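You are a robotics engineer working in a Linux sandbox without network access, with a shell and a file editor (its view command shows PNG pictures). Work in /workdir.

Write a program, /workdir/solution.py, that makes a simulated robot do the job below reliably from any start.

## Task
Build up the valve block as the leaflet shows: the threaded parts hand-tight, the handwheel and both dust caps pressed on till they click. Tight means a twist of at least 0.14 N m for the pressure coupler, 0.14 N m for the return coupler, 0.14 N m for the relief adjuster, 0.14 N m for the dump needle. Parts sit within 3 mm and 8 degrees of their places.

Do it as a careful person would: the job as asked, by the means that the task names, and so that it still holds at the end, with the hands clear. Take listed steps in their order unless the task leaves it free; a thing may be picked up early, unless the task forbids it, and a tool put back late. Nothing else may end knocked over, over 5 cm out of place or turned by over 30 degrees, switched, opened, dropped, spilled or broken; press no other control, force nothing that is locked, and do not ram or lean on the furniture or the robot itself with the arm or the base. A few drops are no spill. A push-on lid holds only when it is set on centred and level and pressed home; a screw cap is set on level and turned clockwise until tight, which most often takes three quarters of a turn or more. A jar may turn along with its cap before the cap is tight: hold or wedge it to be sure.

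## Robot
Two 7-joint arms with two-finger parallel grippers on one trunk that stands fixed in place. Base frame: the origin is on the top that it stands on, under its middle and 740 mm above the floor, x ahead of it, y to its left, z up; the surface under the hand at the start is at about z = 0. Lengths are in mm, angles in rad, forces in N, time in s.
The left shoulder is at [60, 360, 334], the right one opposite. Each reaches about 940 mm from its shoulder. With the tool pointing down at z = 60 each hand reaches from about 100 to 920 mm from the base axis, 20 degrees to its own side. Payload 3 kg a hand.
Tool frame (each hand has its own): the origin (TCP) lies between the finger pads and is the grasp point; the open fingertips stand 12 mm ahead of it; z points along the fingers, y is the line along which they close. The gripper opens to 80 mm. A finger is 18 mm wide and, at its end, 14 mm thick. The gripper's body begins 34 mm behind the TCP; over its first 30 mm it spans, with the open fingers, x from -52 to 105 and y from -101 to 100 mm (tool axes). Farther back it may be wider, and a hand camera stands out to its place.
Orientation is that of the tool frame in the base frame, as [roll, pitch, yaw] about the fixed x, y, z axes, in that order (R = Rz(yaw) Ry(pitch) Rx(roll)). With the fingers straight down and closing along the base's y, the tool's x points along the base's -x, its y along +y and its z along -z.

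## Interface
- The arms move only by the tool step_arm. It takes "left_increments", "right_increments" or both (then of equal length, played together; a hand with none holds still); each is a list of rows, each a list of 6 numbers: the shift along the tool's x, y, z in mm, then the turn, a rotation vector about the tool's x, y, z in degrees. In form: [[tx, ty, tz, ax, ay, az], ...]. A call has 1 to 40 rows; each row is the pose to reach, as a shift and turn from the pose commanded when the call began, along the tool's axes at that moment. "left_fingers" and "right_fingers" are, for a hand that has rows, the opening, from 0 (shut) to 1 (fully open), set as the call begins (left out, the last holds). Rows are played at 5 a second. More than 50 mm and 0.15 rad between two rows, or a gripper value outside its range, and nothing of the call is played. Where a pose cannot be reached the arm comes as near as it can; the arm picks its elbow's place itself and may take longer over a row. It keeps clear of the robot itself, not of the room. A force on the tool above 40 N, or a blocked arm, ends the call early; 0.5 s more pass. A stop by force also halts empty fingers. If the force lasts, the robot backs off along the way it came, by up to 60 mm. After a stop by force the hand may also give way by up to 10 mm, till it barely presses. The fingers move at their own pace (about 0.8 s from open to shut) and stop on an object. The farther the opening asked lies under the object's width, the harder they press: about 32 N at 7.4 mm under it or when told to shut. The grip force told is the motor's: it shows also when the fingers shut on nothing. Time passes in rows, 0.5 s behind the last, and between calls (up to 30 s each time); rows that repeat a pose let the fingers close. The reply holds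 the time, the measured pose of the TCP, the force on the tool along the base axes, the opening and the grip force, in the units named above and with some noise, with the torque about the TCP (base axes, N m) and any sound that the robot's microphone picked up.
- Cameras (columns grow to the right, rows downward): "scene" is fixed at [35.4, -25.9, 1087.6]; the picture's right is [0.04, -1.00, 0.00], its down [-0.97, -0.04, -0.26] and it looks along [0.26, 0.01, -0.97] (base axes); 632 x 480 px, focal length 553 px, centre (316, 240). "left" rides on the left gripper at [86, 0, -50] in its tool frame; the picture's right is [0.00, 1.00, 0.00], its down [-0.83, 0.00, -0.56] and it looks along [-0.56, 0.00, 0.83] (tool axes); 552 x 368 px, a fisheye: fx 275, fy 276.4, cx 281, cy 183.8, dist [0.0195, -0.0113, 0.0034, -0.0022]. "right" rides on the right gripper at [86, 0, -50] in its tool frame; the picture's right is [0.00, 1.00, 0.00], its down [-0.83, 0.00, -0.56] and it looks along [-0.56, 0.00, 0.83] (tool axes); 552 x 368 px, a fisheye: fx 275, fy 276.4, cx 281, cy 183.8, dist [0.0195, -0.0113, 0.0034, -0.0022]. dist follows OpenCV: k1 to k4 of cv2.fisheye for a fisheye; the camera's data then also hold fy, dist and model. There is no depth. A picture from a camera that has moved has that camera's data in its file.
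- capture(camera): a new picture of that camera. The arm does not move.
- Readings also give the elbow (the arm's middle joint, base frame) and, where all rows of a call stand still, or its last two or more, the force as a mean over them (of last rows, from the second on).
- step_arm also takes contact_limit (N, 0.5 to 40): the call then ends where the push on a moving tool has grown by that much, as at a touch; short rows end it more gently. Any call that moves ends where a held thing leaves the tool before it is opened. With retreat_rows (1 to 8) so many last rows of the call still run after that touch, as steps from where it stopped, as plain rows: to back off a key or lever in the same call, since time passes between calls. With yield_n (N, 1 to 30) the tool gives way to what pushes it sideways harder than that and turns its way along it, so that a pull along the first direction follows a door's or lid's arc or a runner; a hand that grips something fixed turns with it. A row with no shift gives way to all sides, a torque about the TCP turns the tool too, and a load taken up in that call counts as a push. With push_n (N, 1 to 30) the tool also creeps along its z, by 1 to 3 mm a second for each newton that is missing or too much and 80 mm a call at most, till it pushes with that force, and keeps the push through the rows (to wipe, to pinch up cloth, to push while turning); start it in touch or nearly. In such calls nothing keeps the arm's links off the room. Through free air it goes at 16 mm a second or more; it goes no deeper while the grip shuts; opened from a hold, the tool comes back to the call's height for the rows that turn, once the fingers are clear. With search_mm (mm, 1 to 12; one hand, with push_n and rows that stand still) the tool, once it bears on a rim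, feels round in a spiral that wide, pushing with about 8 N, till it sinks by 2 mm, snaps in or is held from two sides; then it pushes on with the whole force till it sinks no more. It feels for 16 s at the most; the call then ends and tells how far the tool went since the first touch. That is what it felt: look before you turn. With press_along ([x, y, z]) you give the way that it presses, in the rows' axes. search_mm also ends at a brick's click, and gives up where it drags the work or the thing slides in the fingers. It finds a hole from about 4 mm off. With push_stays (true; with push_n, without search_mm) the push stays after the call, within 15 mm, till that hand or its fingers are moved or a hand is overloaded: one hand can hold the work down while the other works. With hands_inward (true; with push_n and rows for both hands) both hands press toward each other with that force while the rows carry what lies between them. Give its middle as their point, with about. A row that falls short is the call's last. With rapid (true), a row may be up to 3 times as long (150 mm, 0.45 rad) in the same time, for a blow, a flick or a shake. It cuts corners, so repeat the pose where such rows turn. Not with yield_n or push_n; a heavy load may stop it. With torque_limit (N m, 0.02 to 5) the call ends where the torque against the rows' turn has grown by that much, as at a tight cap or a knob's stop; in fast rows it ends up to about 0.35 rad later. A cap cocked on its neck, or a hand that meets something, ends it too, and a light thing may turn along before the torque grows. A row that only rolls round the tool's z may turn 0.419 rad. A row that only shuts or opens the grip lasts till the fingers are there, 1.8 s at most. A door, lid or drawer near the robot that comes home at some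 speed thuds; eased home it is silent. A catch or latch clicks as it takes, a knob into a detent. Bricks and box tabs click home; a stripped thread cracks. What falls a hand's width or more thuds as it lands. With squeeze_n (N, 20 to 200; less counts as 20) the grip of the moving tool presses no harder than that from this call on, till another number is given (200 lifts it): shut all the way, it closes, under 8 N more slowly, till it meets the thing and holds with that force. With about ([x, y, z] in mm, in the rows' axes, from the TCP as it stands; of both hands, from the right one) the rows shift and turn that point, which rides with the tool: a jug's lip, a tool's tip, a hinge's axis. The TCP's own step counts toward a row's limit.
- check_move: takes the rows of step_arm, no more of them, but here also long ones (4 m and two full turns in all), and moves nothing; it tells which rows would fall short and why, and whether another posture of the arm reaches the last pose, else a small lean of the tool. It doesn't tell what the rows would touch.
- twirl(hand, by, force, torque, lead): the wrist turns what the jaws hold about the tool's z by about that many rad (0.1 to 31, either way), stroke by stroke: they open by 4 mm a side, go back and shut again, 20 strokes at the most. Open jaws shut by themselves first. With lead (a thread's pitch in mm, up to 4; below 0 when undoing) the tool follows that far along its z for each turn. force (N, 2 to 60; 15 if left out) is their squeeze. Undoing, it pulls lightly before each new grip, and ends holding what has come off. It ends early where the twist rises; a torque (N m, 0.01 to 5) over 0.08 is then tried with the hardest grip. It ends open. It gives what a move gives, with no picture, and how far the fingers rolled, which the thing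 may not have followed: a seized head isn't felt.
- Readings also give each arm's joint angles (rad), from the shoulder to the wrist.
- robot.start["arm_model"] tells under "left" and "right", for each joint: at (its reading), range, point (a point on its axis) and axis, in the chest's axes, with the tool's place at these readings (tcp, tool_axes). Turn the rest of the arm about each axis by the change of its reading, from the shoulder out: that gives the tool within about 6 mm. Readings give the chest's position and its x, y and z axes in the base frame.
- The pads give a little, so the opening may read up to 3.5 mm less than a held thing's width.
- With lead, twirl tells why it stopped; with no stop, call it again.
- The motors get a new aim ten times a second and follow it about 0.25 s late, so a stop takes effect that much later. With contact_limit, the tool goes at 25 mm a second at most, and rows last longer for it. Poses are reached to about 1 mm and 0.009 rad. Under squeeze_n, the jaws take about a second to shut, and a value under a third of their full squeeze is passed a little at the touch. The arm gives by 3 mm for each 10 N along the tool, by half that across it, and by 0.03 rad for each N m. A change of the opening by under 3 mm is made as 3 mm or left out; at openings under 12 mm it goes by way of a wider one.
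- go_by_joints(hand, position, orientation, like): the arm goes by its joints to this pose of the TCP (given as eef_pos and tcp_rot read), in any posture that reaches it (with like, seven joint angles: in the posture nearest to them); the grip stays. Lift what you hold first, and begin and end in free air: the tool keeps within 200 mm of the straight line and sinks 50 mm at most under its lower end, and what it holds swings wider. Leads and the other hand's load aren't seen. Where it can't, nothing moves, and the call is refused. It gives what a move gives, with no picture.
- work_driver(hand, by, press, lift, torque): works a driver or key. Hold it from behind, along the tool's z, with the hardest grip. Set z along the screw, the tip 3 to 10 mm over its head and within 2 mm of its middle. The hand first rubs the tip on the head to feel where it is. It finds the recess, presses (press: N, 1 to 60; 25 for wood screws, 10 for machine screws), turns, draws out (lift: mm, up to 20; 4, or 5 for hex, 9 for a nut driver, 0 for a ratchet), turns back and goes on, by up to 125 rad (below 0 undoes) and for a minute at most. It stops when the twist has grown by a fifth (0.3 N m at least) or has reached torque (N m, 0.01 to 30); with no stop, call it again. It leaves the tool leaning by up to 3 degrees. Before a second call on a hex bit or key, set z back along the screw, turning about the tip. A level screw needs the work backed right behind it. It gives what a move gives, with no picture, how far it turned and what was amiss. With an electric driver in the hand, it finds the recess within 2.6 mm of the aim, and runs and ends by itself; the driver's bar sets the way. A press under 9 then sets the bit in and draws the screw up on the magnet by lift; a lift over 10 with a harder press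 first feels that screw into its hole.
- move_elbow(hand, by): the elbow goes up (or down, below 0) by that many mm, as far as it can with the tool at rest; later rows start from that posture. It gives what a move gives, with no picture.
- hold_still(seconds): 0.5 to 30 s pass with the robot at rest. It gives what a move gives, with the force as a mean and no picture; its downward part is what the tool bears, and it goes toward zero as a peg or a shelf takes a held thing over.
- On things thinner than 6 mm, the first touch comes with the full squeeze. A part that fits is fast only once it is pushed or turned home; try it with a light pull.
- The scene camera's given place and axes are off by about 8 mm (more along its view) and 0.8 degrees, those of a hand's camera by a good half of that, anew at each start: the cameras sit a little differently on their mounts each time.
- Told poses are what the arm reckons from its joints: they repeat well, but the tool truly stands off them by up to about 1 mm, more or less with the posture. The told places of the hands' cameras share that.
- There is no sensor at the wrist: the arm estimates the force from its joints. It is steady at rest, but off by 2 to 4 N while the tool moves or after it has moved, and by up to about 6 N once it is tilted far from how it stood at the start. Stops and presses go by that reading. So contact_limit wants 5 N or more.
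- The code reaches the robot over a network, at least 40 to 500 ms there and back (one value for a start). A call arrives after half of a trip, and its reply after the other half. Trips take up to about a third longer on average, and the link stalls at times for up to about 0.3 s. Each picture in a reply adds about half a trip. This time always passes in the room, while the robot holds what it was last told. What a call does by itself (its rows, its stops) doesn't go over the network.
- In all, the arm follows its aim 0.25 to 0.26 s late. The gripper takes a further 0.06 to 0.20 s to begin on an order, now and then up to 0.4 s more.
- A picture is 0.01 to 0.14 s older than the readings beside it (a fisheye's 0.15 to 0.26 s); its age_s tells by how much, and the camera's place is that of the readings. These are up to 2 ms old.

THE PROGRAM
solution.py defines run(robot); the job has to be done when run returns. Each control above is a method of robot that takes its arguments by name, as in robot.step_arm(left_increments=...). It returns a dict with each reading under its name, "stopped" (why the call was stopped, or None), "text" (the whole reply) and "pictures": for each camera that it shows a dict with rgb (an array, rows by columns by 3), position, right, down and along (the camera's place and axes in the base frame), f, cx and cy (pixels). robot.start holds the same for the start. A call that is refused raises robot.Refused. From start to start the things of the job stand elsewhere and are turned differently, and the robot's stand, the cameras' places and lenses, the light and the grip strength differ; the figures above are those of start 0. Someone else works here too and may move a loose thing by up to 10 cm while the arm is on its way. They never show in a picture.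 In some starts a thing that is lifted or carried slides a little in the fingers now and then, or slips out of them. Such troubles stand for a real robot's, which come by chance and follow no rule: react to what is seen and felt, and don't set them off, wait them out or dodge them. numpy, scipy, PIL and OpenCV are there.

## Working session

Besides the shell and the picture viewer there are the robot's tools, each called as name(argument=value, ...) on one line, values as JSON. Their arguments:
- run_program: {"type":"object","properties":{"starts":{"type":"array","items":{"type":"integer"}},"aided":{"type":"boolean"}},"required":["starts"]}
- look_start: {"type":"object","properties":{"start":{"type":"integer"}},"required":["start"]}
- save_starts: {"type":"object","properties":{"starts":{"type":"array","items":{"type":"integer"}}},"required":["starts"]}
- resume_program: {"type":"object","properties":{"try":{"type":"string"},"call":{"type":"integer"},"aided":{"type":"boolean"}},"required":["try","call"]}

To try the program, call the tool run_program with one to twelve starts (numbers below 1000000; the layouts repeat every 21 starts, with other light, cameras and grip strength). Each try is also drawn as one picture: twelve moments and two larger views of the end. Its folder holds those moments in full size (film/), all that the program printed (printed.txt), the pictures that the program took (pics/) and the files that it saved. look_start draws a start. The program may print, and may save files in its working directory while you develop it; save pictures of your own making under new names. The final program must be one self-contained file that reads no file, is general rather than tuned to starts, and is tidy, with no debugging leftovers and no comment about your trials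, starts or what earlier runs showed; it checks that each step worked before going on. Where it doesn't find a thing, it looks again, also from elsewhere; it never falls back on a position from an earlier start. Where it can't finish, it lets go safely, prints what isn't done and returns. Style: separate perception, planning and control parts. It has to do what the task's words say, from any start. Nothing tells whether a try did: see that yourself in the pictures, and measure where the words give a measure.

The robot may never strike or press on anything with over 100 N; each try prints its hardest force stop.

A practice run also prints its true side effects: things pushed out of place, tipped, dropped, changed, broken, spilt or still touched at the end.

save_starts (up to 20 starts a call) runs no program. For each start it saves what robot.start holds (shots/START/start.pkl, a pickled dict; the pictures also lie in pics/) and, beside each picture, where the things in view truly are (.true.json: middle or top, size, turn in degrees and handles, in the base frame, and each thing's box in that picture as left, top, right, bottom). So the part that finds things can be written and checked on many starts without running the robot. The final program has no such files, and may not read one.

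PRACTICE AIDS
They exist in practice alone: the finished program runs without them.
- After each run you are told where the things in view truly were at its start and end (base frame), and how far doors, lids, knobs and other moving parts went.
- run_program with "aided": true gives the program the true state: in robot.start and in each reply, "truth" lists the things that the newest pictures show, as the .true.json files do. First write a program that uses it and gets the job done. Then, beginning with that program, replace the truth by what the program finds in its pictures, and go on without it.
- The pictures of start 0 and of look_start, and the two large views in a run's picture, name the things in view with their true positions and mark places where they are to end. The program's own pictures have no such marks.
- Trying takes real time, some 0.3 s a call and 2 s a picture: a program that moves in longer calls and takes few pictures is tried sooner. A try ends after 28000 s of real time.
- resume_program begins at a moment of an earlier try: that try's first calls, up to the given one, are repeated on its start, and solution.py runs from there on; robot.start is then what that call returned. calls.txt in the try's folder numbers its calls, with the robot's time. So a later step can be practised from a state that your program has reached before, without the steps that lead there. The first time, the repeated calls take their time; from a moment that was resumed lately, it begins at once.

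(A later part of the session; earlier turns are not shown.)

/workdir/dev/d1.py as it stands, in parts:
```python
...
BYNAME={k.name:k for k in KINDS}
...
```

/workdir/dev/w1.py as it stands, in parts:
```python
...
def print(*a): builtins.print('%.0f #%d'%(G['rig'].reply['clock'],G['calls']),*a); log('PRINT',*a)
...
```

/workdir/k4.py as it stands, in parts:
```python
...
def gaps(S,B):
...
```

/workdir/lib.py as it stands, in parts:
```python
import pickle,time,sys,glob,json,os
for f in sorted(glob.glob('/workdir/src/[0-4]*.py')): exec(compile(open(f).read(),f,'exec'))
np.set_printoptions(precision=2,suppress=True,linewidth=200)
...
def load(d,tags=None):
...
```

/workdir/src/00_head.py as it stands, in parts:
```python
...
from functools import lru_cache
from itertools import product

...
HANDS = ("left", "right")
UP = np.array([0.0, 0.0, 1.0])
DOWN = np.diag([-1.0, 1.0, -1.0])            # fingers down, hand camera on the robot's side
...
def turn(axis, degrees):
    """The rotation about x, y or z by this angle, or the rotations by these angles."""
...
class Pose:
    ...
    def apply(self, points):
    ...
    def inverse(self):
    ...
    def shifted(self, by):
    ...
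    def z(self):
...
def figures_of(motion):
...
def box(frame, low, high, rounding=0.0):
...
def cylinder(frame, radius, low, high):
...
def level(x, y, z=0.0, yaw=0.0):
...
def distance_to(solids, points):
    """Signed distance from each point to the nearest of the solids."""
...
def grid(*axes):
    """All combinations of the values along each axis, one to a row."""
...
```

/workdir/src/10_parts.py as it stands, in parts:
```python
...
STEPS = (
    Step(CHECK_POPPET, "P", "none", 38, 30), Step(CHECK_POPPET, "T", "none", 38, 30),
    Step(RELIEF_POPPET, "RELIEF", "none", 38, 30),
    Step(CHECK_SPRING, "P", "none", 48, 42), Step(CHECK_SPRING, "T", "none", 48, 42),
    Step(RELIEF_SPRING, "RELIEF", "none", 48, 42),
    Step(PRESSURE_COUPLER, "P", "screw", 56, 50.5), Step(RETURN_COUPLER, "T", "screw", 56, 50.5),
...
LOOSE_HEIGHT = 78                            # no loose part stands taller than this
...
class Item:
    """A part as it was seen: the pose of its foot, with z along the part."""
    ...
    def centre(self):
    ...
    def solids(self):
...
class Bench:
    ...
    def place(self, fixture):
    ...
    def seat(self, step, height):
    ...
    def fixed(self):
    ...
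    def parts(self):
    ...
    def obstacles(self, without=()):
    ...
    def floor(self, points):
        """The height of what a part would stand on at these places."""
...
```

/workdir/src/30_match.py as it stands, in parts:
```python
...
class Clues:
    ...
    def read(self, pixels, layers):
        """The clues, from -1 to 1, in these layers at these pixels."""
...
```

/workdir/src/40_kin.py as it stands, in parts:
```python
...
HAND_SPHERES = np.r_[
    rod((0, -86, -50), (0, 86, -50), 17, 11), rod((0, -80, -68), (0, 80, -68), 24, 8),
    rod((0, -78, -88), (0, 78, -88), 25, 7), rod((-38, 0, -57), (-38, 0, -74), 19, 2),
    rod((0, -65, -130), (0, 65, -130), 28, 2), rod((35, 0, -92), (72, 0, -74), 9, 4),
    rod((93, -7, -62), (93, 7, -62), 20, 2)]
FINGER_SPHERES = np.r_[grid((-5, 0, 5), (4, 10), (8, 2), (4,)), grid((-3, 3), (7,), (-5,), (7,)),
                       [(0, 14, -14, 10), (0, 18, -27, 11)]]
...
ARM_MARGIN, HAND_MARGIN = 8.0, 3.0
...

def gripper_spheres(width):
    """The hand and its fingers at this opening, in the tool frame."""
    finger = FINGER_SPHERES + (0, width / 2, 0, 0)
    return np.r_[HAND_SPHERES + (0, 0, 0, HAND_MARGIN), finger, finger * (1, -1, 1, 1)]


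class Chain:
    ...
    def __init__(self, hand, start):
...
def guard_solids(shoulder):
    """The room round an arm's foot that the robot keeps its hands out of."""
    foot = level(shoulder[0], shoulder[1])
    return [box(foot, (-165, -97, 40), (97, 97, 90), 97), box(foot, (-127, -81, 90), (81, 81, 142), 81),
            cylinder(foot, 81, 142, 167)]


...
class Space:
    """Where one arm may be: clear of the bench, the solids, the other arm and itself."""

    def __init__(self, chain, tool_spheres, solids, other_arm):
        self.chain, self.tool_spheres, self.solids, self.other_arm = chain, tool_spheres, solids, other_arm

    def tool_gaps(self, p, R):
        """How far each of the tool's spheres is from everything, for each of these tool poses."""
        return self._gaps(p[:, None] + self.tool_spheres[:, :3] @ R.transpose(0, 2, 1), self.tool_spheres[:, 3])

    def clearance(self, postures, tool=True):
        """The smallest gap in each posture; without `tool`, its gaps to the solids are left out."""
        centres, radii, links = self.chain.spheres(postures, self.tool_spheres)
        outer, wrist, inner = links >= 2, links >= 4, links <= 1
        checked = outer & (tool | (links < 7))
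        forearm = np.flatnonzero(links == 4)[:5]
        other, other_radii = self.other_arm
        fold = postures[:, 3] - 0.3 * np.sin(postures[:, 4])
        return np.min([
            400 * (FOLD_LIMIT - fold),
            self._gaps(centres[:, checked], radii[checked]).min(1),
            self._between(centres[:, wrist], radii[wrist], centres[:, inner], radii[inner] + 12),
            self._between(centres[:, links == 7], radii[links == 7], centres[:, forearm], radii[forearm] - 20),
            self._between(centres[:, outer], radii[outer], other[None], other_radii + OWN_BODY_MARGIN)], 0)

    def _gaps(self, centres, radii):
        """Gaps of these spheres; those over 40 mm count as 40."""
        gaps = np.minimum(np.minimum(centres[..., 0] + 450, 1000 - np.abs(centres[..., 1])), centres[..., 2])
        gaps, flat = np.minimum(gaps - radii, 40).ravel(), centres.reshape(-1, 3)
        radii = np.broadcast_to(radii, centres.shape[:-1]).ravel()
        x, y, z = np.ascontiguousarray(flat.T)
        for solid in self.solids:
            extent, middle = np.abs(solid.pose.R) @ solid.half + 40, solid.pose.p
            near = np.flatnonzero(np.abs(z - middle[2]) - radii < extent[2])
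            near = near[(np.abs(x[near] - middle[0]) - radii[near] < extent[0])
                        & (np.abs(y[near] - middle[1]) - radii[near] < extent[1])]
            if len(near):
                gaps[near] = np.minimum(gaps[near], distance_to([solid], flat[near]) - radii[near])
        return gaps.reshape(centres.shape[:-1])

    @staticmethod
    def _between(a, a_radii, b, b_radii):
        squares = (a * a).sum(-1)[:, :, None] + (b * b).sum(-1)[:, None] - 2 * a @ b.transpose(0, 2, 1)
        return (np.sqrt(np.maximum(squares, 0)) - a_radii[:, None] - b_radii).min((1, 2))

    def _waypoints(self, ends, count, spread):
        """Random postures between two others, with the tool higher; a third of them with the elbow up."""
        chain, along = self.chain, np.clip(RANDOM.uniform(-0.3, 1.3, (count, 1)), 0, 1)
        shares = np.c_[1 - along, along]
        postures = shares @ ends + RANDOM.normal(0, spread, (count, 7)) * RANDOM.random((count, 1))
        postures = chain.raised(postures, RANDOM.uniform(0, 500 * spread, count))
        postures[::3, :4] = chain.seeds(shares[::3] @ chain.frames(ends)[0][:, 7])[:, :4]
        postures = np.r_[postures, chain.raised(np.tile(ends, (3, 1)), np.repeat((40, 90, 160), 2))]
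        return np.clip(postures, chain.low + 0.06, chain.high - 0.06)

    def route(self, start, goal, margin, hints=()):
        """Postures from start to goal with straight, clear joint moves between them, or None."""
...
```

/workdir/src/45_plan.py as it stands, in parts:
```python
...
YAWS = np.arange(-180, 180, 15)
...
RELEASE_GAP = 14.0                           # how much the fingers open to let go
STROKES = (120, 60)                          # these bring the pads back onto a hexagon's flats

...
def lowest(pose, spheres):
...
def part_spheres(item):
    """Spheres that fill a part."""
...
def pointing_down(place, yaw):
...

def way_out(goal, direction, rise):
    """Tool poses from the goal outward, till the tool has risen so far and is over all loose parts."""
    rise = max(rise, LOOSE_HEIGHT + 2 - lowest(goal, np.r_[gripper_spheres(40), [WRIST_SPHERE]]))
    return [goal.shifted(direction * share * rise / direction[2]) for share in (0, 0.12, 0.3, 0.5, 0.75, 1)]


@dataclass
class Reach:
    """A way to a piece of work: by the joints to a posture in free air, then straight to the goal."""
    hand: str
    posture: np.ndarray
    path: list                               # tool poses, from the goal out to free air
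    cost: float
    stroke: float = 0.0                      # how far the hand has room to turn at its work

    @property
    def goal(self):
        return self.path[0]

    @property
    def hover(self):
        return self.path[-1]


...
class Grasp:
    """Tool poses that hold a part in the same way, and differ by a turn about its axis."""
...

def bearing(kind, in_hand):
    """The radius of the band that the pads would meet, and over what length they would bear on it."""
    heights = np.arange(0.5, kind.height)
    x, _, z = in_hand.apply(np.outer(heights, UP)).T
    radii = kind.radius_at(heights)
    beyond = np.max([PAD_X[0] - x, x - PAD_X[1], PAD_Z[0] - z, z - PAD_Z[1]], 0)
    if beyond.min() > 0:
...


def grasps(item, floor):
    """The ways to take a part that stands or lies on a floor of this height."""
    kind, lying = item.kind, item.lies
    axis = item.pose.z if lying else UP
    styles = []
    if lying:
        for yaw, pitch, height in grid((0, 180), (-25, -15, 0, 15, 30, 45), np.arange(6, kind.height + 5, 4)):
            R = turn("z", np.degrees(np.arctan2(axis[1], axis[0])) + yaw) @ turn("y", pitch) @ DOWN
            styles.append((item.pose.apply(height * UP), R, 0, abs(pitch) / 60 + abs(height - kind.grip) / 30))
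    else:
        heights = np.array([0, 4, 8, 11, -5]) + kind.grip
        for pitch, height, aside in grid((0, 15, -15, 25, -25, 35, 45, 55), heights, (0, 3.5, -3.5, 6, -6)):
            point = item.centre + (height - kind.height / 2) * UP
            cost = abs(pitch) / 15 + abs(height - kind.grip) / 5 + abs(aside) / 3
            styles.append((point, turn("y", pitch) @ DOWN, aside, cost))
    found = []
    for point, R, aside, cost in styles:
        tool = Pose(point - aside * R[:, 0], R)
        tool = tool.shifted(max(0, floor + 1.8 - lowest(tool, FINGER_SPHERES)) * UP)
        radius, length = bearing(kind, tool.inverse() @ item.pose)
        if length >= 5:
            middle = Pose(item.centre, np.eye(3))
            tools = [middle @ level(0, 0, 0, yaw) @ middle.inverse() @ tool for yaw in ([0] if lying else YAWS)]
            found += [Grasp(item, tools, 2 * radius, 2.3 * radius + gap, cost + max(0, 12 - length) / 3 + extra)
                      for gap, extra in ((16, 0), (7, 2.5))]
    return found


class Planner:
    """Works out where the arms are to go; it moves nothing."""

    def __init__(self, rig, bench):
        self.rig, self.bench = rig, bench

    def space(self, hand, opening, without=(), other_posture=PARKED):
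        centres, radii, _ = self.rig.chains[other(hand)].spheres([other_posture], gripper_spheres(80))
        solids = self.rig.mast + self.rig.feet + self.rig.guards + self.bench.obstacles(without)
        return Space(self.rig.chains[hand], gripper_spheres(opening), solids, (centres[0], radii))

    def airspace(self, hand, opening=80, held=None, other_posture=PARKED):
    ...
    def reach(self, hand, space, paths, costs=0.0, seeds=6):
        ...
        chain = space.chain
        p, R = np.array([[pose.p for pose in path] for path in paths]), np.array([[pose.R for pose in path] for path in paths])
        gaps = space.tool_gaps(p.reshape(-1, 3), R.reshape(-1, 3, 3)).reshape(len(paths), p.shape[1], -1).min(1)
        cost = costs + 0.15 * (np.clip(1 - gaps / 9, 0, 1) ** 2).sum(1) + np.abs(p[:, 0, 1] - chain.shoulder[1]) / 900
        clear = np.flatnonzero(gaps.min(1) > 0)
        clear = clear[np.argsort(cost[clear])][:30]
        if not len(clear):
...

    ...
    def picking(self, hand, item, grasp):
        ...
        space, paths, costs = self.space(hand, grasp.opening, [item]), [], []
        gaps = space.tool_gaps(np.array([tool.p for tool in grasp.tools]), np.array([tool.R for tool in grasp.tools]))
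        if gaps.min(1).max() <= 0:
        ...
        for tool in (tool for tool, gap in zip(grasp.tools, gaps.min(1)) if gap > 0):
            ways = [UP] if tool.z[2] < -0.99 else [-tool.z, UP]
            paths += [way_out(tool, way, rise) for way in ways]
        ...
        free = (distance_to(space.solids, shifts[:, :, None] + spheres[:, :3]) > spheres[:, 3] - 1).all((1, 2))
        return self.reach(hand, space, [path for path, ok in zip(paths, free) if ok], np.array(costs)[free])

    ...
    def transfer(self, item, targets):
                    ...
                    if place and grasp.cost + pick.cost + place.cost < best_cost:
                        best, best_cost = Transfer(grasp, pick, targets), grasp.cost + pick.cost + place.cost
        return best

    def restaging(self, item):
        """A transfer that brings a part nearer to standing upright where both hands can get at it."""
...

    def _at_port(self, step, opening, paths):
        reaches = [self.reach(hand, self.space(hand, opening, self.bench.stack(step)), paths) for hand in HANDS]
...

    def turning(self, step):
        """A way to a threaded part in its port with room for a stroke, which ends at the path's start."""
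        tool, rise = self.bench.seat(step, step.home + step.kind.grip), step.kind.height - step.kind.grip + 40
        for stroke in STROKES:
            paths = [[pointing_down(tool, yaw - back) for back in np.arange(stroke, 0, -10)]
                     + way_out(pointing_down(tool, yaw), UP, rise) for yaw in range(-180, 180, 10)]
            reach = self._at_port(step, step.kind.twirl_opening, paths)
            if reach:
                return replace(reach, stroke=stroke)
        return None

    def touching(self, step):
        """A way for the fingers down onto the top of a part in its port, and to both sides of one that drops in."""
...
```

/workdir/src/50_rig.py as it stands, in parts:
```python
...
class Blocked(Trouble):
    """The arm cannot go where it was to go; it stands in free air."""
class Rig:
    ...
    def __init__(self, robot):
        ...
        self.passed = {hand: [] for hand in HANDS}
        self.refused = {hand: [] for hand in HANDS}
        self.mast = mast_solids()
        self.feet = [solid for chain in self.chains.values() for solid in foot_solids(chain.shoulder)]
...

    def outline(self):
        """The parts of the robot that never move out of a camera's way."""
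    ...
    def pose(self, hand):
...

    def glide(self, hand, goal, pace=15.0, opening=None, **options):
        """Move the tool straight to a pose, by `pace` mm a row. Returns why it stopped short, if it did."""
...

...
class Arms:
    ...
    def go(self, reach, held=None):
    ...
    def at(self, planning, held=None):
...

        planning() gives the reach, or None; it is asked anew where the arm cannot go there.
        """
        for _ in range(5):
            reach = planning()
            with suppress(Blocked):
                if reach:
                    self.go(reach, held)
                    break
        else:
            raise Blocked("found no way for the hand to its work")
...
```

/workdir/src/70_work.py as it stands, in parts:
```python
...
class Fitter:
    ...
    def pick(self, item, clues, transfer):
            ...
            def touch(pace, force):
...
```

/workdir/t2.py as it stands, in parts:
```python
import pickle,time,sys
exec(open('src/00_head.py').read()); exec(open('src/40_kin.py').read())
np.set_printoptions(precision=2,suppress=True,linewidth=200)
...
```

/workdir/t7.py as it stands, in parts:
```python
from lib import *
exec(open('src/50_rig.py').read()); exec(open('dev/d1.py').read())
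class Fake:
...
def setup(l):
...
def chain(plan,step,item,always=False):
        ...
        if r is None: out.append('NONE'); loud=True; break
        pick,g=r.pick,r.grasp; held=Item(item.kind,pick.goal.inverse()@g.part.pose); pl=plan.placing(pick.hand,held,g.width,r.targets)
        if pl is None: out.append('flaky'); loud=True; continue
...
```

```bash
cd /workdir && cat > ed.py <<'EOF'
def sub(f,a,b):
    f='/workdir/src/'+f if not f.startswith(('dev','/')) else f
    s=open(f).read(); assert s.count(a)==1,(f,a,s.count(a)); open(f,'w').write(s.replace(a,b))
def between(f,a,z,b):
    f='/workdir/src/'+f if not f.startswith(('dev','/')) else f
    s=open(f).read(); assert s.count(a)==1,(f,a,s.count(a)); i=s.index(a); j=s.index(z,i+len(a)) if z else len(s); open(f,'w').write(s[:i]+b+s[j:])
EOF
python - <<'EOF'
from ed import *
P='45_plan.py'
sub(P,'''    stroke: float = 0.0                      # how far the hand has room to turn at its work
''','''    stroke: float = 0.0                      # how far the hand has room to turn at its work
    grasp: "Grasp" = None                    # how it takes a part there,
    targets: list = None                     # and where it can bring it from there
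''')
between(P,'''@dataclass
class Transfer:''','def bearing','')
between(P,'def grasps(item, floor):','class Planner','''def grasps(item, floor):
    """The ways to take a part that stands or lies on a floor of this height."""
    kind, styles, found = item.kind, [], []
    heading = np.degrees(np.arctan2(item.pose.z[1], item.pose.z[0]))

    def over_floor(point, R):
        tool = Pose(point, R)
        return tool.shifted(max(0, floor + 1.8 - lowest(tool, FINGER_SPHERES)) * UP)

    if item.lies:
        for yaw, pitch, height in grid((0, 180), (-25, -15, 0, 15, 30, 45, 55), np.arange(6, kind.height + 5, 4)):
            tool = over_floor(item.pose.apply(height * UP), turn("z", heading + yaw) @ turn("y", pitch) @ DOWN)
            styles.append((tool, abs(pitch) / 60 + abs(height - kind.grip) / 30))
        for yaw, pitch in grid((90, -90), (-15, 0, 15, 30, 45)):
            tool = over_floor(item.centre, turn("z", heading + yaw) @ turn("y", pitch) @ DOWN)
            found.append(Grasp(item, [tool], kind.height, min(kind.height + 14, 80), BY_THE_ENDS + abs(pitch) / 30))
    else:
        heights = np.array([0, 4, 8, 11, 14, -5]) + kind.grip
        for pitch, height, aside in grid((0, 15, -15, 25, -25, 35, 45, 55, 65), heights, (0, 3.5, -3.5, 6, -6)):
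            R = turn("y", pitch) @ DOWN
            tool = over_floor(item.centre + (height - kind.height / 2) * UP - aside * R[:, 0], R)
            styles.append((tool, abs(pitch) / 15 + abs(height - kind.grip) / 5 + abs(aside) / 3))
    middle = Pose(item.centre, np.eye(3))
    spins = [middle @ level(0, 0, 0, yaw) @ middle.inverse() for yaw in ([0] if item.lies else YAWS)]
    for tool, cost in styles:
        radius, length = bearing(kind, tool.inverse() @ item.pose)
        if length >= 5:
            tools, cost = [spin @ tool for spin in spins], cost + max(0, 12 - length) / 3
            found += [Grasp(item, tools, 2 * radius, 2.3 * radius + gap, cost + extra) for gap, extra in ((16, 0), (7, 2.5))]
    return found


''')
sub(P,'''STROKES = (120, 60) ''','''BY_THE_ENDS = 7.0                            # what it costs to take a lying part by its two ends
STROKES = (120, 60) ''')
sub(P,'''        clear = np.flatnonzero(gaps.min(1) > 0)
''','''        for pose in self.rig.barred:
            gaps[(np.linalg.norm(p[:, 0] - pose.p, axis=1) < 5) & ((R[:, 0] * pose.R).sum((1, 2)) > 2.98)] = 0
        clear = np.flatnonzero(gaps.min(1) > 0)
''')
sub(P,"best, best_cost = Transfer(grasp, pick, targets), grasp.cost + pick.cost + place.cost","best, best_cost = replace(pick, grasp=grasp, targets=targets), grasp.cost + pick.cost + place.cost")
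between(P,'    def turning(self, step):','    def touching','''    def turning(self, step):
        """A way to a threaded part in its port with room for a stroke, which ends at the path's start."""
        for stroke, lift in product(STROKES, (0, 2)):
            tool, rise = self.bench.seat(step, step.home + step.kind.grip + lift), step.kind.height - step.kind.grip + 40
            paths = [[pointing_down(tool, yaw - back) for back in np.arange(stroke, 0, -10)]
                     + way_out(pointing_down(tool, yaw), UP, rise) for yaw in range(-180, 180, 10)]
            reach = self._at_port(step, step.kind.twirl_opening, paths)
            if reach:
                return replace(reach, stroke=stroke)
        return None

''')
R='50_rig.py'
sub(R,'''        self.refused = {hand: [] for hand in HANDS}
''','''        self.refused = {hand: [] for hand in HANDS}                  # postures that the arms could not go to
        self.barred = []                                             # tool poses that they could not follow a path to
''')
sub(R,'''    def glide(self, hand''','''    def check(self, hand, path):
        """Asks whether the tool can follow these poses from where it stands."""
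        rows = [figures_of(self.aims[hand].inverse() @ pose).tolist() for pose in path]
        if "fall short" in self.robot.check_move(**{f"{hand}_increments": rows})["text"]:
            self.barred.append(path[-1])
            raise Blocked("the hand would fall short of its work")

    def glide(self, hand''')
sub(R,'''        for _ in range(5):
            reach = planning()
            with suppress(Blocked):
                if reach:
                    self.go(reach, held)
                    break
        else:''','''        for _ in range(8):
            reach = planning() or planning()
            if not reach:
                raise Blocked("found no room for the hand at its work")
            with suppress(Blocked):
                self.go(reach, held)
                self.rig.check(reach.hand, reach.path[::-1])
                break
        else:''')
sub(R,"planning() gives the reach, or None; it is asked anew where the arm cannot go there.","planning() searches for a reach at random; it is asked anew where it finds none, or one that the arm refuses.")
sub('t7.py'.join(['/workdir/','']),"pick,g=r.pick,r.grasp","pick,g=r,r.grasp")
EOF
cat > t20.py <<'EOF'
from t7 import *
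rng=np.random.default_rng(int(sys.argv[1])); out=[]
for l in map(int,sys.argv[2:]):
    rig,bench,plan=setup(l)
    for step in STEPS:
        item=[i for i in bench.loose if i.kind is step.kind][0]; bench.loose.remove(item)
        for _ in range(200):
            d=rng.uniform(60,100)*turn('z',rng.uniform(0,360))[:,0]; m=Item(item.kind,item.pose.shifted(d-bench.floor(item.centre[None])[0]*UP))
            pts=m.pose.apply(np.outer(np.linspace(0,m.kind.height,5),UP)); pts[:,2]=np.maximum(pts[:,2],8)
            if distance_to(rig.outline()+bench.fixed()+bench.parts(),pts).min()>m.kind.radius+10 and m.centre[0]>0: break
        bench.loose.append(m); keep=deepcopy([(i.kind.name,i.pose) for i in bench.loose])
        s=chain(plan,step,m)
        if s and 'NONE' in s:
            print(l,step,m.centre.round(),round(m.tilt),s,flush=True); out.append((l,STEPS.index(step),keep)); pickle.dump(out,open(f'mc{sys.argv[1]}.pkl','wb'))
        bench.fitted.append(Item(step.kind,bench.seat(step,step.home)))
print('done')
EOF
export OMP_NUM_THREADS=1; timeout 200 python t7.py 9 10 | cut -c1-200; (nohup python t20.py 1 0 1 2 3 4 5 6 7 8 9 10 > o1.txt 2>&1 & nohup python t20.py 2 11 12 13 14 15 16 17 18 19 20 > o2.txt 2>&1 &) ; sleep 440; cat o1.txt o2.txt
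```

```text
9 return coupler at T [ 105. -606.   28.] 0 [right 25>25 c2.3 1.5 2.0 tcp[-0.  0. 39.] len10 to[ 268. -266.   56.]] 1.5s
9 dump needle at DUMP [  50. -580.   28.] 0 [right 45>45 c6.8 0.7 2.3 tcp[-0.  4. 43.] len9 to[ 212. -266.   47.]] 21.1s
9 dump handwheel at DUMP [ 133. -168.    9.] 0 [left 15>15 c1.0 3.8 2.1 tcp[-0.  0. 15.] len13 to[ 212. -266.   88.]] 5.8s
10 check poppet at T [77. 35. 21.] 0 [right 35>35 c2.3 1.2 1.5 tcp[ 0.  0. 36.] len19 to[ 318. -216.   38.]] 0.6s
10 relief poppet at RELIEF [ 459. -130.    7.] flipped NONE 1.2s
10 relief poppet at RELIEF [ 459. -130.    7.] 98 NONE 1.2s
10 return coupler at T [ 419. -186.   13.] flipped [right 15>15 c0.9 1.6 2.5 tcp[-1.  0. 18.] len15 to[ 507. -443.   17.]] [right 15>82 c0.6 2.0 0.7 tcp[-4. -0. 49.] len16 to[ 318. -216.   56.]] 8.2s
10 return coupler at T [ 419. -186.   13.] 97 [right 15>15 c0.6 1.6 2.2 tcp[-4.  0. 49.] len14 to[ 508. -450.   17.]] [right 15>82 c0.6 2.3 0.7 tcp[-4. -0. 49.] len16 to[ 318. -216.   56.]] 7.9s
10 dump handwheel at DUMP [212. 236.   9.] 0 [left 35>35 c2.3 2.0 1.3 tcp[ 0. -0. 15.] len15 to[ 262. -216.   88.]] 4.7s
3 return coupler at T [ 163. -364.   28.] 0 NONE 2.9s
8 check spring at P [123. 284.  16.] 0 NONE 3.9s
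done
12 pressure coupler at P [ 405. -266.   15.] 90 NONE 2.0s
20 check poppet at T [113. 442.  21.] 0 NONE 3.9s
done
```

```bash
cd /workdir && cat > k8.py <<'EOF'
from t7 import *
def why(plan,item,top=8):
    bench=plan.bench; out=[]
    for g in grasps(item,bench.floor(item.centre[None])[0]):
        sp=plan.space('left',g.opening,[item]); P=np.array([t.p for t in g.tools]); R=np.array([t.R for t in g.tools])
        gp=sp.tool_gaps(P,R); b=gp.min(1).argmax(); T=g.tools[b]; c=T.apply(sp.tool_spheres[:,:3]); s=gp[b].argmin()
        k=np.argmin([distance_to([x],c[s][None])[0] for x in sp.solids])
        out.append((gp[b].min(),f"gap {gp[b].min():.1f} cost {g.cost:.1f} open {g.opening:.0f} tcp {T.p.round()} z {T.z} sphere {sp.tool_spheres[s]} at {c[s].round()} solid {k} {sp.solids[k].pose.p.round()} {np.round(sp.solids[k].half)}"))
    for o in sorted(out,key=lambda o:-o[0])[:top]: print('  ',o[1])
if __name__=='__main__':
  for l,k in ((10,2),(16,11)):
    rig,bench,plan=setup(l)
    for step in STEPS[:k]:
        bench.loose.remove([i for i in bench.loose if i.kind is step.kind][0]); bench.fitted.append(Item(step.kind,bench.seat(step,step.home)))
    item=[i for i in bench.loose if i.kind is STEPS[k].kind][0]
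    print(l,item.centre,item.pose.z,bench.leaflet.p,bench.leaflet.R[:,0],bench.leaflet.inverse().apply(item.centre),[(i.kind.name,i.centre) for i in bench.loose if 0<np.linalg.norm(i.centre-item.centre)<130]); why(plan,item)
  for f in ('mc1.pkl','mc2.pkl'):
    for l,k,keep in pickle.load(open(f,'rb')):
        rig,bench,plan=setup(l); bench.loose=[Item(BYNAME[n],p) for n,p in keep]; bench.fitted=[Item(s.kind,bench.seat(s,s.home)) for s in STEPS[:k]]; item=bench.loose[-1]
        print(l,item.kind.name,item.centre,item.pose.z,[(i.kind.name,i.centre) for i in bench.loose if 0<np.linalg.norm(i.centre-item.centre)<130]); why(plan,item,3)
EOF
OMP_NUM_THREADS=1 python k8.py
```

```text
10 [ 459. -130.    7.] [-0.79 -0.6  -0.14] [481.93 -81.58   0.  ] [1.   0.07 0.  ] [-26.25 -46.7    7.  ] [('pressure coupler', array([357., -95.,  43.])), ('return coupler', array([ 419., -186.,   13.]))]
   gap -1.2 cost 1.2 open 26 tcp [ 442. -143.   14.] z [ 0.  0. -1.] sphere [  0.  80. -68.  27.] at [394. -79.  82.] solid 41 [357. -95.  43.] [16. 16. 33.]
   gap -1.2 cost 3.7 open 17 tcp [ 442. -143.   14.] z [ 0.  0. -1.] sphere [  0.  80. -68.  27.] at [394. -79.  82.] solid 41 [357. -95.  43.] [16. 16. 33.]
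   gap -2.8 cost 0.1 open 26 tcp [ 446. -140.   14.] z [ 0.  0. -1.] sphere [  0. -86. -50.  20.] at [ 497. -209.   64.] solid 34 [570. -75. 114.] [ 33. 216. 162.]
   gap -2.8 cost 2.6 open 17 tcp [ 446. -140.   14.] z [ 0.  0. -1.] sphere [  0. -86. -50.  20.] at [ 497. -209.   64.] solid 34 [570. -75. 114.] [ 33. 216. 162.]
   gap -4.2 cost 0.6 open 26 tcp [ 455. -133.   15.] z [ 0.21  0.16 -0.97] sphere [ 93.   7. -62.  23.] at [ 366. -191.   51.] solid 23 [ 290. -180.   30.] [58. 72. 30.]
   gap -4.2 cost 3.1 open 17 tcp [ 455. -133.   15.] z [ 0.21  0.16 -0.97] sphere [ 93.   7. -62.  23.] at [ 366. -191.   51.] solid 23 [ 290. -180.   30.] [58. 72. 30.]
   gap -5.0 cost 2.7 open 26 tcp [ 439. -145.   14.] z [ 0.  0. -1.] sphere [  0.  80. -68.  27.] at [391. -81.  82.] solid 41 [357. -95.  43.] [16. 16. 33.]
   gap -5.0 cost 5.2 open 17 tcp [ 439. -145.   14.] z [ 0.  0. -1.] sphere [  0.  80. -68.  27.] at [391. -81.  82.] solid 41 [357. -95.  43.] [16. 16. 33.]
16 [ 184. -352.    9.] [0. 0. 1.] [457.76 -78.71   0.  ] [ 1.   -0.03  0.  ] [-264.05 -282.68    9.  ] [('return dust cap', array([ 200., -435.,   12.]))]
   gap -2.2 cost 9.3 open 51 tcp [ 186. -354.   27.] z [-0.5   0.5  -0.71] sphere [-38.   0. -57.  22.] at [ 233. -401.   40.] solid 25 [ 290. -315.   12.] [62. 75. 12.]
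   gap -2.2 cost 11.8 open 42 tcp [ 186. -354.   27.] z [-0.5   0.5  -0.71] sphere [-38.   0. -57.  22.] at [ 233. -401.   40.] solid 25 [ 290. -315.   12.] [62. 75. 12.]
   gap -2.9 cost 10.1 open 51 tcp [ 187. -355.   25.] z [-0.5   0.5  -0.71] sphere [-38.   0. -57.  22.] at [ 235. -402.   38.] solid 25 [ 290. -315.   12.] [62. 75. 12.]
   gap -2.9 cost 12.6 open 42 tcp [ 187. -355.   25.] z [-0.5   0.5  -0.71] sphere [-38.   0. -57.  22.] at [ 235. -402.   38.] solid 25 [ 290. -315.   12.] [62. 75. 12.]
   gap -3.6 cost 4.9 open 51 tcp [ 184. -352.   23.] z [-0.37  0.21 -0.91] sphere [ 93.  -7. -62.  23.] at [ 283. -401.   40.] solid 25 [ 290. -315.   12.] [62. 75. 12.]
   gap -3.6 cost 7.4 open 42 tcp [ 184. -352.   23.] z [-0.37  0.21 -0.91] sphere [ 93.  -7. -62.  23.] at [ 283. -401.   40.] solid 25 [ 290. -315.   12.] [62. 75. 12.]
   gap -3.7 cost 6.9 open 51 tcp [ 189. -355.   20.] z [-0.37  0.21 -0.91] sphere [ 93.  -7. -62.  23.] at [ 288. -404.   37.] solid 25 [ 290. -315.   12.] [62. 75. 12.]
   gap -3.7 cost 9.4 open 42 tcp [ 189. -355.   20.] z [-0.37  0.21 -0.91] sphere [ 93.  -7. -62.  23.] at [ 288. -404.   37.] solid 25 [ 290. -315.   12.] [62. 75. 12.]
3 return coupler [ 162.72 -363.63   28.  ] [0. 0. 1.] []
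   gap -1.8 cost 10.2 open 44 tcp [ 166. -364.   45.] z [-0.82  0.   -0.57] sphere [ 5.  25.8  8.   4. ] at [ 157. -338.   45.] solid 20 [  26. -360.   65.] [131.  97.  25.]
   gap -2.3 cost 8.6 open 44 tcp [ 166. -364.   42.] z [-0.82  0.   -0.57] sphere [-38.   0. -57.  22.] at [ 235. -364.   44.] solid 25 [ 290. -415.   12.] [62. 75. 12.]
   gap -2.7 cost 11.1 open 35 tcp [ 166. -364.   42.] z [-0.82  0.   -0.57] sphere [ 5.  21.3  8.   4. ] at [ 157. -342.   42.] solid 20 [  26. -360.   65.] [131.  97.  25.]
8 check spring [123.02 283.53  16.  ] [0. 0. 1.] []
   gap -0.8 cost 8.9 open 32 tcp [124. 281.  32.] z [-0.45  0.78 -0.42] sphere [-38.   0. -57.  22.] at [158. 223.  21.] solid 17 [ 26. 360.  65.] [131.  97.  25.]
   gap -0.8 cost 11.4 open 23 tcp [124. 281.  32.] z [-0.45  0.78 -0.42] sphere [-38.   0. -57.  22.] at [158. 223.  21.] solid 17 [ 26. 360.  65.] [131.  97.  25.]
   gap -1.5 cost 9.0 open 32 tcp [124. 282.  34.] z [-0.45  0.78 -0.42] sphere [  5.   -19.82   2.     4.  ] at [105. 276.  38.] solid 17 [ 26. 360.  65.] [131.  97.  25.]
12 pressure coupler [ 404.79 -265.62   15.  ] [-0.99 -0.1   0.  ] [('return coupler', array([ 404., -337.,   28.]))]
   gap -1.9 cost 1.9 open 47 tcp [ 428. -263.   15.] z [ 0.  0. -1.] sphere [  0.  -68.8 -50.   20. ] at [ 435. -332.   65.] solid 38 [ 404. -337.   28.] [16. 16. 28.]
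   gap -1.9 cost 4.4 open 38 tcp [ 428. -263.   15.] z [ 0.  0. -1.] sphere [  0.  -68.8 -50.   20. ] at [ 435. -332.   65.] solid 38 [ 404. -337.   28.] [16. 16. 28.]
   gap -2.7 cost 3.3 open 47 tcp [ 432. -263.   15.] z [ 0.  0. -1.] sphere [-38.   0. -57.  22.] at [ 469. -259.   72.] solid 34 [559. -79. 114.] [ 33. 216. 162.]
20 check poppet [112.83 441.64  21.  ] [0. 0. 1.] []
   gap -0.6 cost 5.5 open 24 tcp [114. 443.  33.] z [-0.45 -0.78 -0.42] sphere [ 3.   19.02 -5.    7.  ] at [ 99. 455.  38.] solid 17 [ 26. 360.  65.] [131.  97.  25.]
   gap -1.1 cost 8.0 open 15 tcp [114. 443.  33.] z [-0.45 -0.78 -0.42] sphere [ 3.   14.52 -5.    7.  ] at [103. 453.  38.] solid 17 [ 26. 360.  65.] [131.  97.  25.]
   gap -1.4 cost 5.3 open 24 tcp [113. 442.  31.] z [-0.45 -0.78 -0.42] sphere [-38.   0. -57.  22.] at [147. 500.  21.] solid 17 [ 26. 360.  65.] [131.  97.  25.]
```

```bash
cd /workdir && python - <<'EOF'
from ed import *
K='40_kin.py'; P='45_plan.py'
sub(K,'''    return [box(foot, (-165, -97, 40), (97, 97, 90), 97), box(foot, (-127, -81, 90), (81, 81, 142), 81),
            cylinder(foot, 81, 142, 167)]''','''    return [box(foot, (-165, -100, 40), (100, 100, 90), 100), box(foot, (-127, -82, 90), (82, 82, 142), 82),
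            cylinder(foot, 82, 142, 167)]''')
between(K,'    def __init__(self, chain, tool_spheres, solids, other_arm):','    def clearance','''    def __init__(self, chain, tool_spheres, solids, guards, other_arm):
        self.chain, self.tool_spheres, self.other_arm = chain, tool_spheres, other_arm
        self.solids, self.guards = solids, guards

    def tightness(self, p, R):
        """What it costs that the tool comes near to things along each of these paths; infinite where it would touch.

        At need the hand may use up most of its margin, and dip into a guard, whose bounds are known only roughly.
        """
        centres = p[:, :, None] + self.tool_spheres[:, :3] @ R.swapaxes(2, 3)
        radii, body = self.tool_spheres[:, 3], len(HAND_SPHERES)
        gaps = self._gaps(self.solids, centres, radii).min(1)
        used = -gaps[:, :body].min(1)
        dip = -self._gaps(self.guards, centres[:, :, :body], radii[:body], 0).min((1, 2))
        cost = 0.15 * (np.clip(1 - gaps / 9, 0, 1) ** 2).sum(1) + (used > 0) * (2 + 2 * used) + 0.35 * np.clip(dip + 6, 0, 13)
        return np.where((used < HAND_MARGIN - 0.5) & (gaps[:, body:].min(1) > 0) & (dip < 7), cost, np.inf)

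''')
sub(K,"self._gaps(centres[:, checked], radii[checked]).min(1),","self._gaps(self.solids + self.guards, centres[:, checked], radii[checked]).min(1),")
between(K,'    def _gaps(self, centres, radii):','            extent, middle','''    @staticmethod
    def _gaps(solids, centres, radii, walled=True):
        """Gaps of these spheres to the solids, and to the bench and the room's bounds; those over 40 mm count as 40."""
        gaps = np.minimum(np.minimum(centres[..., 0] + 450, 1000 - np.abs(centres[..., 1])), centres[..., 2])
        gaps, flat = np.minimum(gaps - radii if walled else gaps + np.inf, 40).ravel(), centres.reshape(-1, 3)
        radii = np.broadcast_to(radii, centres.shape[:-1]).ravel()
        x, y, z = np.ascontiguousarray(flat.T)
        for solid in solids:
''')
# the bench and the room's bounds become solids
sub(K,'''    def _gaps(solids, centres, radii, walled=True):
        """Gaps of these spheres to the solids, and to the bench and the room's bounds; those over 40 mm count as 40."""
        gaps = np.minimum(np.minimum(centres[..., 0] + 450, 1000 - np.abs(centres[..., 1])), centres[..., 2])
        gaps, flat = np.minimum(gaps - radii if walled else gaps + np.inf, 40).ravel(), centres.reshape(-1, 3)
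        radii = np.broadcast_to(radii, centres.shape[:-1]).ravel()
        x, y, z = np.ascontiguousarray(flat.T)
''','''    def _gaps(solids, centres, radii):
        """Gaps between these spheres and the solids; those over 40 mm count as 40."""
        flat, radii = centres.reshape(-1, 3), np.broadcast_to(radii, centres.shape[:-1]).ravel()
        gaps, (x, y, z) = np.full(len(flat), 40.0), np.ascontiguousarray(flat.T)
''')
sub(K,"radii[:body], 0).min","radii[:body]).min")
sub(K,"        self.solids, self.guards = solids, guards\n","        self.solids, self.guards = BOUNDS + solids, guards\n")
sub(K,'''

def gripper_spheres(width):''','''BOUNDS = [box(level(0, 0), low, high) for low, high in (       # the bench, and how far the arms may swing out
    ((-2000, -2000, -900), (2000, 2000, 0)), ((-2000, -2000, 0), (-450, 2000, 2000)),
    ((-2000, -2000, 0), (2000, -1000, 2000)), ((-2000, 1000, 0), (2000, 2000, 2000)))]


def gripper_spheres(width):''')
sub(K,"clear of the bench, the solids, the other arm and itself","clear of the solids, the guards, the other arm and itself")
sub(P,'''        solids = self.rig.mast + self.rig.feet + self.rig.guards + self.bench.obstacles(without)
        return Space(self.rig.chains[hand], gripper_spheres(opening), solids, (centres[0], radii))
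''','''        solids = self.rig.mast + self.rig.feet + self.bench.obstacles(without)
        return Space(self.rig.chains[hand], gripper_spheres(opening), solids, self.rig.guards, (centres[0], radii))
''')
between(P,'''        p, R = np.array([[pose.p for pose in path]''','''        clear = clear[np.argsort''','''        p, R = stacked(paths)
        cost = costs + space.tightness(p, R) + np.abs(p[:, 0, 1] - chain.shoulder[1]) / 900
        for pose in self.rig.barred:
            cost[(np.linalg.norm(p[:, 0] - pose.p, axis=1) < 5) & ((R[:, 0] * pose.R).sum((1, 2)) > 2.98)] = np.inf
        clear = np.flatnonzero(np.isfinite(cost))
''')
between(P,'''        gaps = space.tool_gaps(np.array([tool.p''','''            ways = [UP]''','''        roomy = np.isfinite(space.tightness(*stacked([[tool] for tool in grasp.tools])))
        if not roomy.any():
            return None
        spheres = part_spheres(item)
        rise = LOOSE_HEIGHT + 2 - lowest(level(0, 0), spheres)
        for tool in compress(grasp.tools, roomy):
''')
sub(P,"[path for path, ok in zip(paths, free) if ok]","list(compress(paths, free))")
sub(P,'''def way_out(goal''','''def stacked(paths):
    """The places and the rotations of the poses along equally long paths."""
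    return np.array([[pose.p for pose in path] for path in paths]), np.array([[pose.R for pose in path] for path in paths])


def way_out(goal''')
sub('00_head.py','import product','import compress, product')
sub(P,'''    grasp: "Grasp" = None                    # how it takes a part there,
    targets: list = None                     # and where it can bring it from there
''','''    grasp: "Grasp" = None                    # how it takes a part there,
    targets: list = None                     # where that part is to go,
    onward: "Reach" = None                   # and one way to bring it there
''')
sub(P,'''                        best, best_cost = replace(pick, grasp=grasp, targets=targets), grasp.cost + pick.cost + place.cost
''','''                        best = replace(pick, grasp=grasp, targets=targets, onward=place)
                        best_cost = grasp.cost + pick.cost + place.cost
''')
sub(P,'''    def _at_port(self''','''    def hindrance(self, item):
        """The nearest loose part that may keep the hands from this one, and that can itself be moved."""
        near = sorted(self.bench.loose, key=lambda part: np.linalg.norm(part.centre - item.centre))
        return next((part for part in near if 0 < np.linalg.norm(part.centre - item.centre) < 140 and self.restaging(part)), None)

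    def _at_port(self''')
EOF
sed -i 's/pl=plan.placing(pick.hand,held,g.width,r.targets)/pl=r.onward/' t7.py; export OMP_NUM_THREADS=1; (timeout 560 python t7.py 9 13 10 8 > o1.txt 2>&1 & timeout 560 python t7.py 17 19 20 16 1 > o2.txt 2>&1; wait); cat o1.txt o2.txt | cut -c1-200
```

```text
9 return coupler at T [ 105. -606.   28.] 0 [right 25>25 c2.3 1.5 2.0 tcp[-0.  0. 39.] len10 to[ 268. -266.   56.]] 2.1s
9 dump needle at DUMP [  50. -580.   28.] 0 [right 35>35 c3.0 1.3 3.6 tcp[-0.  0. 35.] len10 to[ 212. -266.   47.]] 14.2s
9 dump handwheel at DUMP [ 133. -168.    9.] 0 [left 15>15 c1.0 3.9 2.2 tcp[-0.  0. 15.] len13 to[ 212. -266.   88.]] 10.3s
13 check poppet at T [ 135. -211.   21.] 0 [left 0>0 c0.8 2.8 1.6 tcp[ 0.  0. 40.] len13 to[ 268. -266.   38.]] 4.5s
13 relief poppet at RELIEF [116. 156.  21.] 0 [right 45>45 c3.0 1.3 1.7 tcp[ 0.  0. 36.] len18 to[ 212. -194.   38.]] 18.0s
13 check spring at P [ 332. -122.    7.] flipped [right 30>60 c0.5 1.9 2.1 tcp[-8. -0. 26.] len13 to[ 268. -194.   48.]] 13.3s
13 check spring at P [ 332. -122.    7.] 90 [right 30>60 c0.5 1.9 2.3 tcp[ 8.  0. 26.] len13 to[ 268. -194.   48.]] 13.4s
13 relief spring at RELIEF [106.  36.  16.] 0 [left 25>25 c2.5 1.5 1.4 tcp[-0.  0. 30.] len14 to[ 212. -194.   48.]] 3.7s
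13 dump needle at DUMP [ 337. -676.   28.] 0 [right 45>45 c6.8 0.7 2.2 tcp[-1.  4. 43.] len9 to[ 212. -266.   47.]] 45.1s
13 pressure dust cap at P [  16. -504.    9.] 0 [right 45>45 c3.0 1.9 0.6 tcp[ 0.  0. 15.] len15 to[ 268. -194.  113.]] 2.3s
13 return dust cap at T [ 126. -464.   12.] 0 [right 55>55 c4.5 1.6 0.5 tcp[ 0. -0. 21.] len12 to[ 268. -266.   92.]] 2.0s
10 check poppet at T [77. 35. 21.] 0 [right 35>35 c2.3 1.3 1.6 tcp[ 0.  0. 36.] len19 to[ 318. -216.   38.]] 0.7s
10 relief poppet at RELIEF [ 459. -130.    7.] flipped NONE 1.8s
10 relief poppet at RELIEF [ 459. -130.    7.] 98 [right 0>0 c1.2 7.2 2.4 tcp[-10.  -0.  41.] len9 to[ 501. -450.   11.]] [right 15>83 c0.3 2.2 1.4 tcp[-10.  -0.  37.] len15 to[ 262. -144.   38.]] 6.0
10 return coupler at T [ 419. -186.   13.] flipped [right 15>15 c0.9 1.6 2.6 tcp[-1.  0. 18.] len15 to[ 504. -436.   17.]] [right 15>82 c0.6 1.7 0.6 tcp[-4.  0. 49.] len16 to[ 318. -216.   56.]] 13.7s
10 return coupler at T [ 419. -186.   13.] 97 [right 15>15 c0.6 1.6 2.2 tcp[-4.  0. 49.] len14 to[ 508. -450.   17.]] [right 15>82 c0.6 2.3 0.6 tcp[-4. -0. 49.] len16 to[ 318. -216.   56.]] 12.2s
10 dump handwheel at DUMP [212. 236.   9.] 0 [right 25>25 c1.7 2.1 2.0 tcp[ 0. -0. 15.] len14 to[ 262. -216.   88.]] 7.5s
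10 pressure dust cap at P [ 166. -529.    9.] 0 [right 35>35 c2.3 1.9 0.7 tcp[-0.  0. 15.] len16 to[ 318. -144.  113.]] 3.5s
8 relief poppet at RELIEF [115. 219.  21.] 0 [right 15>15 c1.8 2.8 1.2 tcp[-0.  0. 40.] len13 to[262.  56.  38.]] 6.1s
8 check spring at P [194. 298.  16.] 0 [right 15>15 c1.0 3.0 2.0 tcp[ 0. -0. 26.] len16 to[318.  56.  52.]] 4.8s
8 return coupler at T [ 423. -101.   13.] flipped [right 15>15 c4.4 5.7 2.3 tcp[-0. -0. 10.] len10 to[ 508. -300.   17.]] [right 15>82 c0.6 2.3 1.1 tcp[-4. -0. 49.] len16 to[318. -16.  56.]] 6.8s
8 return coupler at T [ 423. -101.   13.] 97 [right 15>15 c1.4 2.1 2.4 tcp[-5. -0. 53.] len10 to[ 508. -300.   17.]] [right 15>82 c0.8 2.4 1.0 tcp[-5. -0. 53.] len12 to[318. -16.  56.]] 8.6s
17 check spring at T [176. 256.  16.] 0 [right 15>15 c1.0 2.7 1.9 tcp[ 0. -0. 26.] len16 to[ 318. -116.   52.]] 5.9s
17 relief spring at RELIEF [193. 295.  16.] 0 [right 15>15 c1.0 3.0 1.9 tcp[ 0. -0. 26.] len16 to[262. -44.  52.]] 4.8s
17 dump handwheel at DUMP [ 95. -26.   9.] 0 [right 35>35 c2.3 6.9 0.9 tcp[ 0.  0. 15.] len15 to[ 262. -116.   88.]] 2.5s
17 return dust cap at T [  94. -476.   12.] 0 [right 55>55 c4.5 1.4 0.8 tcp[ 0. -0. 21.] len12 to[ 318. -116.   92.]] 1.8s
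19 relief adjuster at RELIEF [ 294. -314.   16.] flipped [left 0>0 c0.4 3.1 2.5 tcp[ 0.  0. 22.] len18 to[499. 150.  17.]] [right 15>75 c0.2 1.9 1.0 tcp[ 0. -0. 34.] len13 to[ 262. -144.   56.]] 14.7s
19 relief adjuster at RELIEF [ 294. -314.   16.] 90 [right 15>75 c0.5 4.1 1.2 tcp[-0.  0. 26.] len18 to[ 262. -144.   56.]] 4.4s
19 pressure dust cap at P [ 181. -247.    9.] 0 [left 0>0 c4.8 4.1 1.1 tcp[-2. -3. 23.] len6 to[ 318. -144.  113.]] 3.6s
20 check poppet at T [187. 448.  21.] 0 [left 45>45 c3.0 1.5 1.6 tcp[-0. -0. 36.] len18 to[318.  84.  38.]] 4.4s
20 check spring at T [ 43. 190.  16.] 0 [right 15>15 c1.0 3.3 2.1 tcp[ 0. -0. 26.] len16 to[318.  84.  52.]] 12.6s
20 return dust cap at T [88.  3. 12.] 0 [left 55>55 c6.4 1.7 0.9 tcp[ 2. -1. 22.] len13 to[318.  84.  92.]] 2.9s
16 return coupler at T [ 313. -495.   28.] 0 [right 15>15 c2.0 1.3 0.8 tcp[-0. -0. 39.] len9 to[ 318. -116.   56.]] 0.7s
16 dump needle at DUMP [ 174. -271.   28.] 0 [left 15>15 c2.3 3.0 1.1 tcp[-0. -0. 35.] len8 to[ 262. -116.   47.]] 2.6s
16 pressure dust cap at P [ 184. -352.    9.] 0 [right 45>45 c9.3 11.2 0.9 tcp[ 2. -2. 27.] len5 to[318. -44. 113.]] 2.9s
16 return dust cap at T [ 200. -435.   12.] 0 [right 35>35 c2.3 2.1 0.8 tcp[-0.  0. 17.] len19 to[ 318. -116.   92.]] 2.6s
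1 check spring at P [264.  50.  26.] 0 [right 0>0 c5.4 2.7 0.9 tcp[ 0.  4. 37.] len6 to[318.   6.  48.]] 2.4s
1 relief spring at RELIEF [195.  88.   8.] flipped [left 15>75 c1.5 7.3 10.6 tcp[ 7.  0. 34.] len9 to[262.   6.  61.]] 4.4s
1 relief spring at RELIEF [195.  88.   8.] 90 [left 15>75 c1.5 7.3 10.4 tcp[-7. -0. 34.] len9 to[262.   6.  61.]] 4.5s
```

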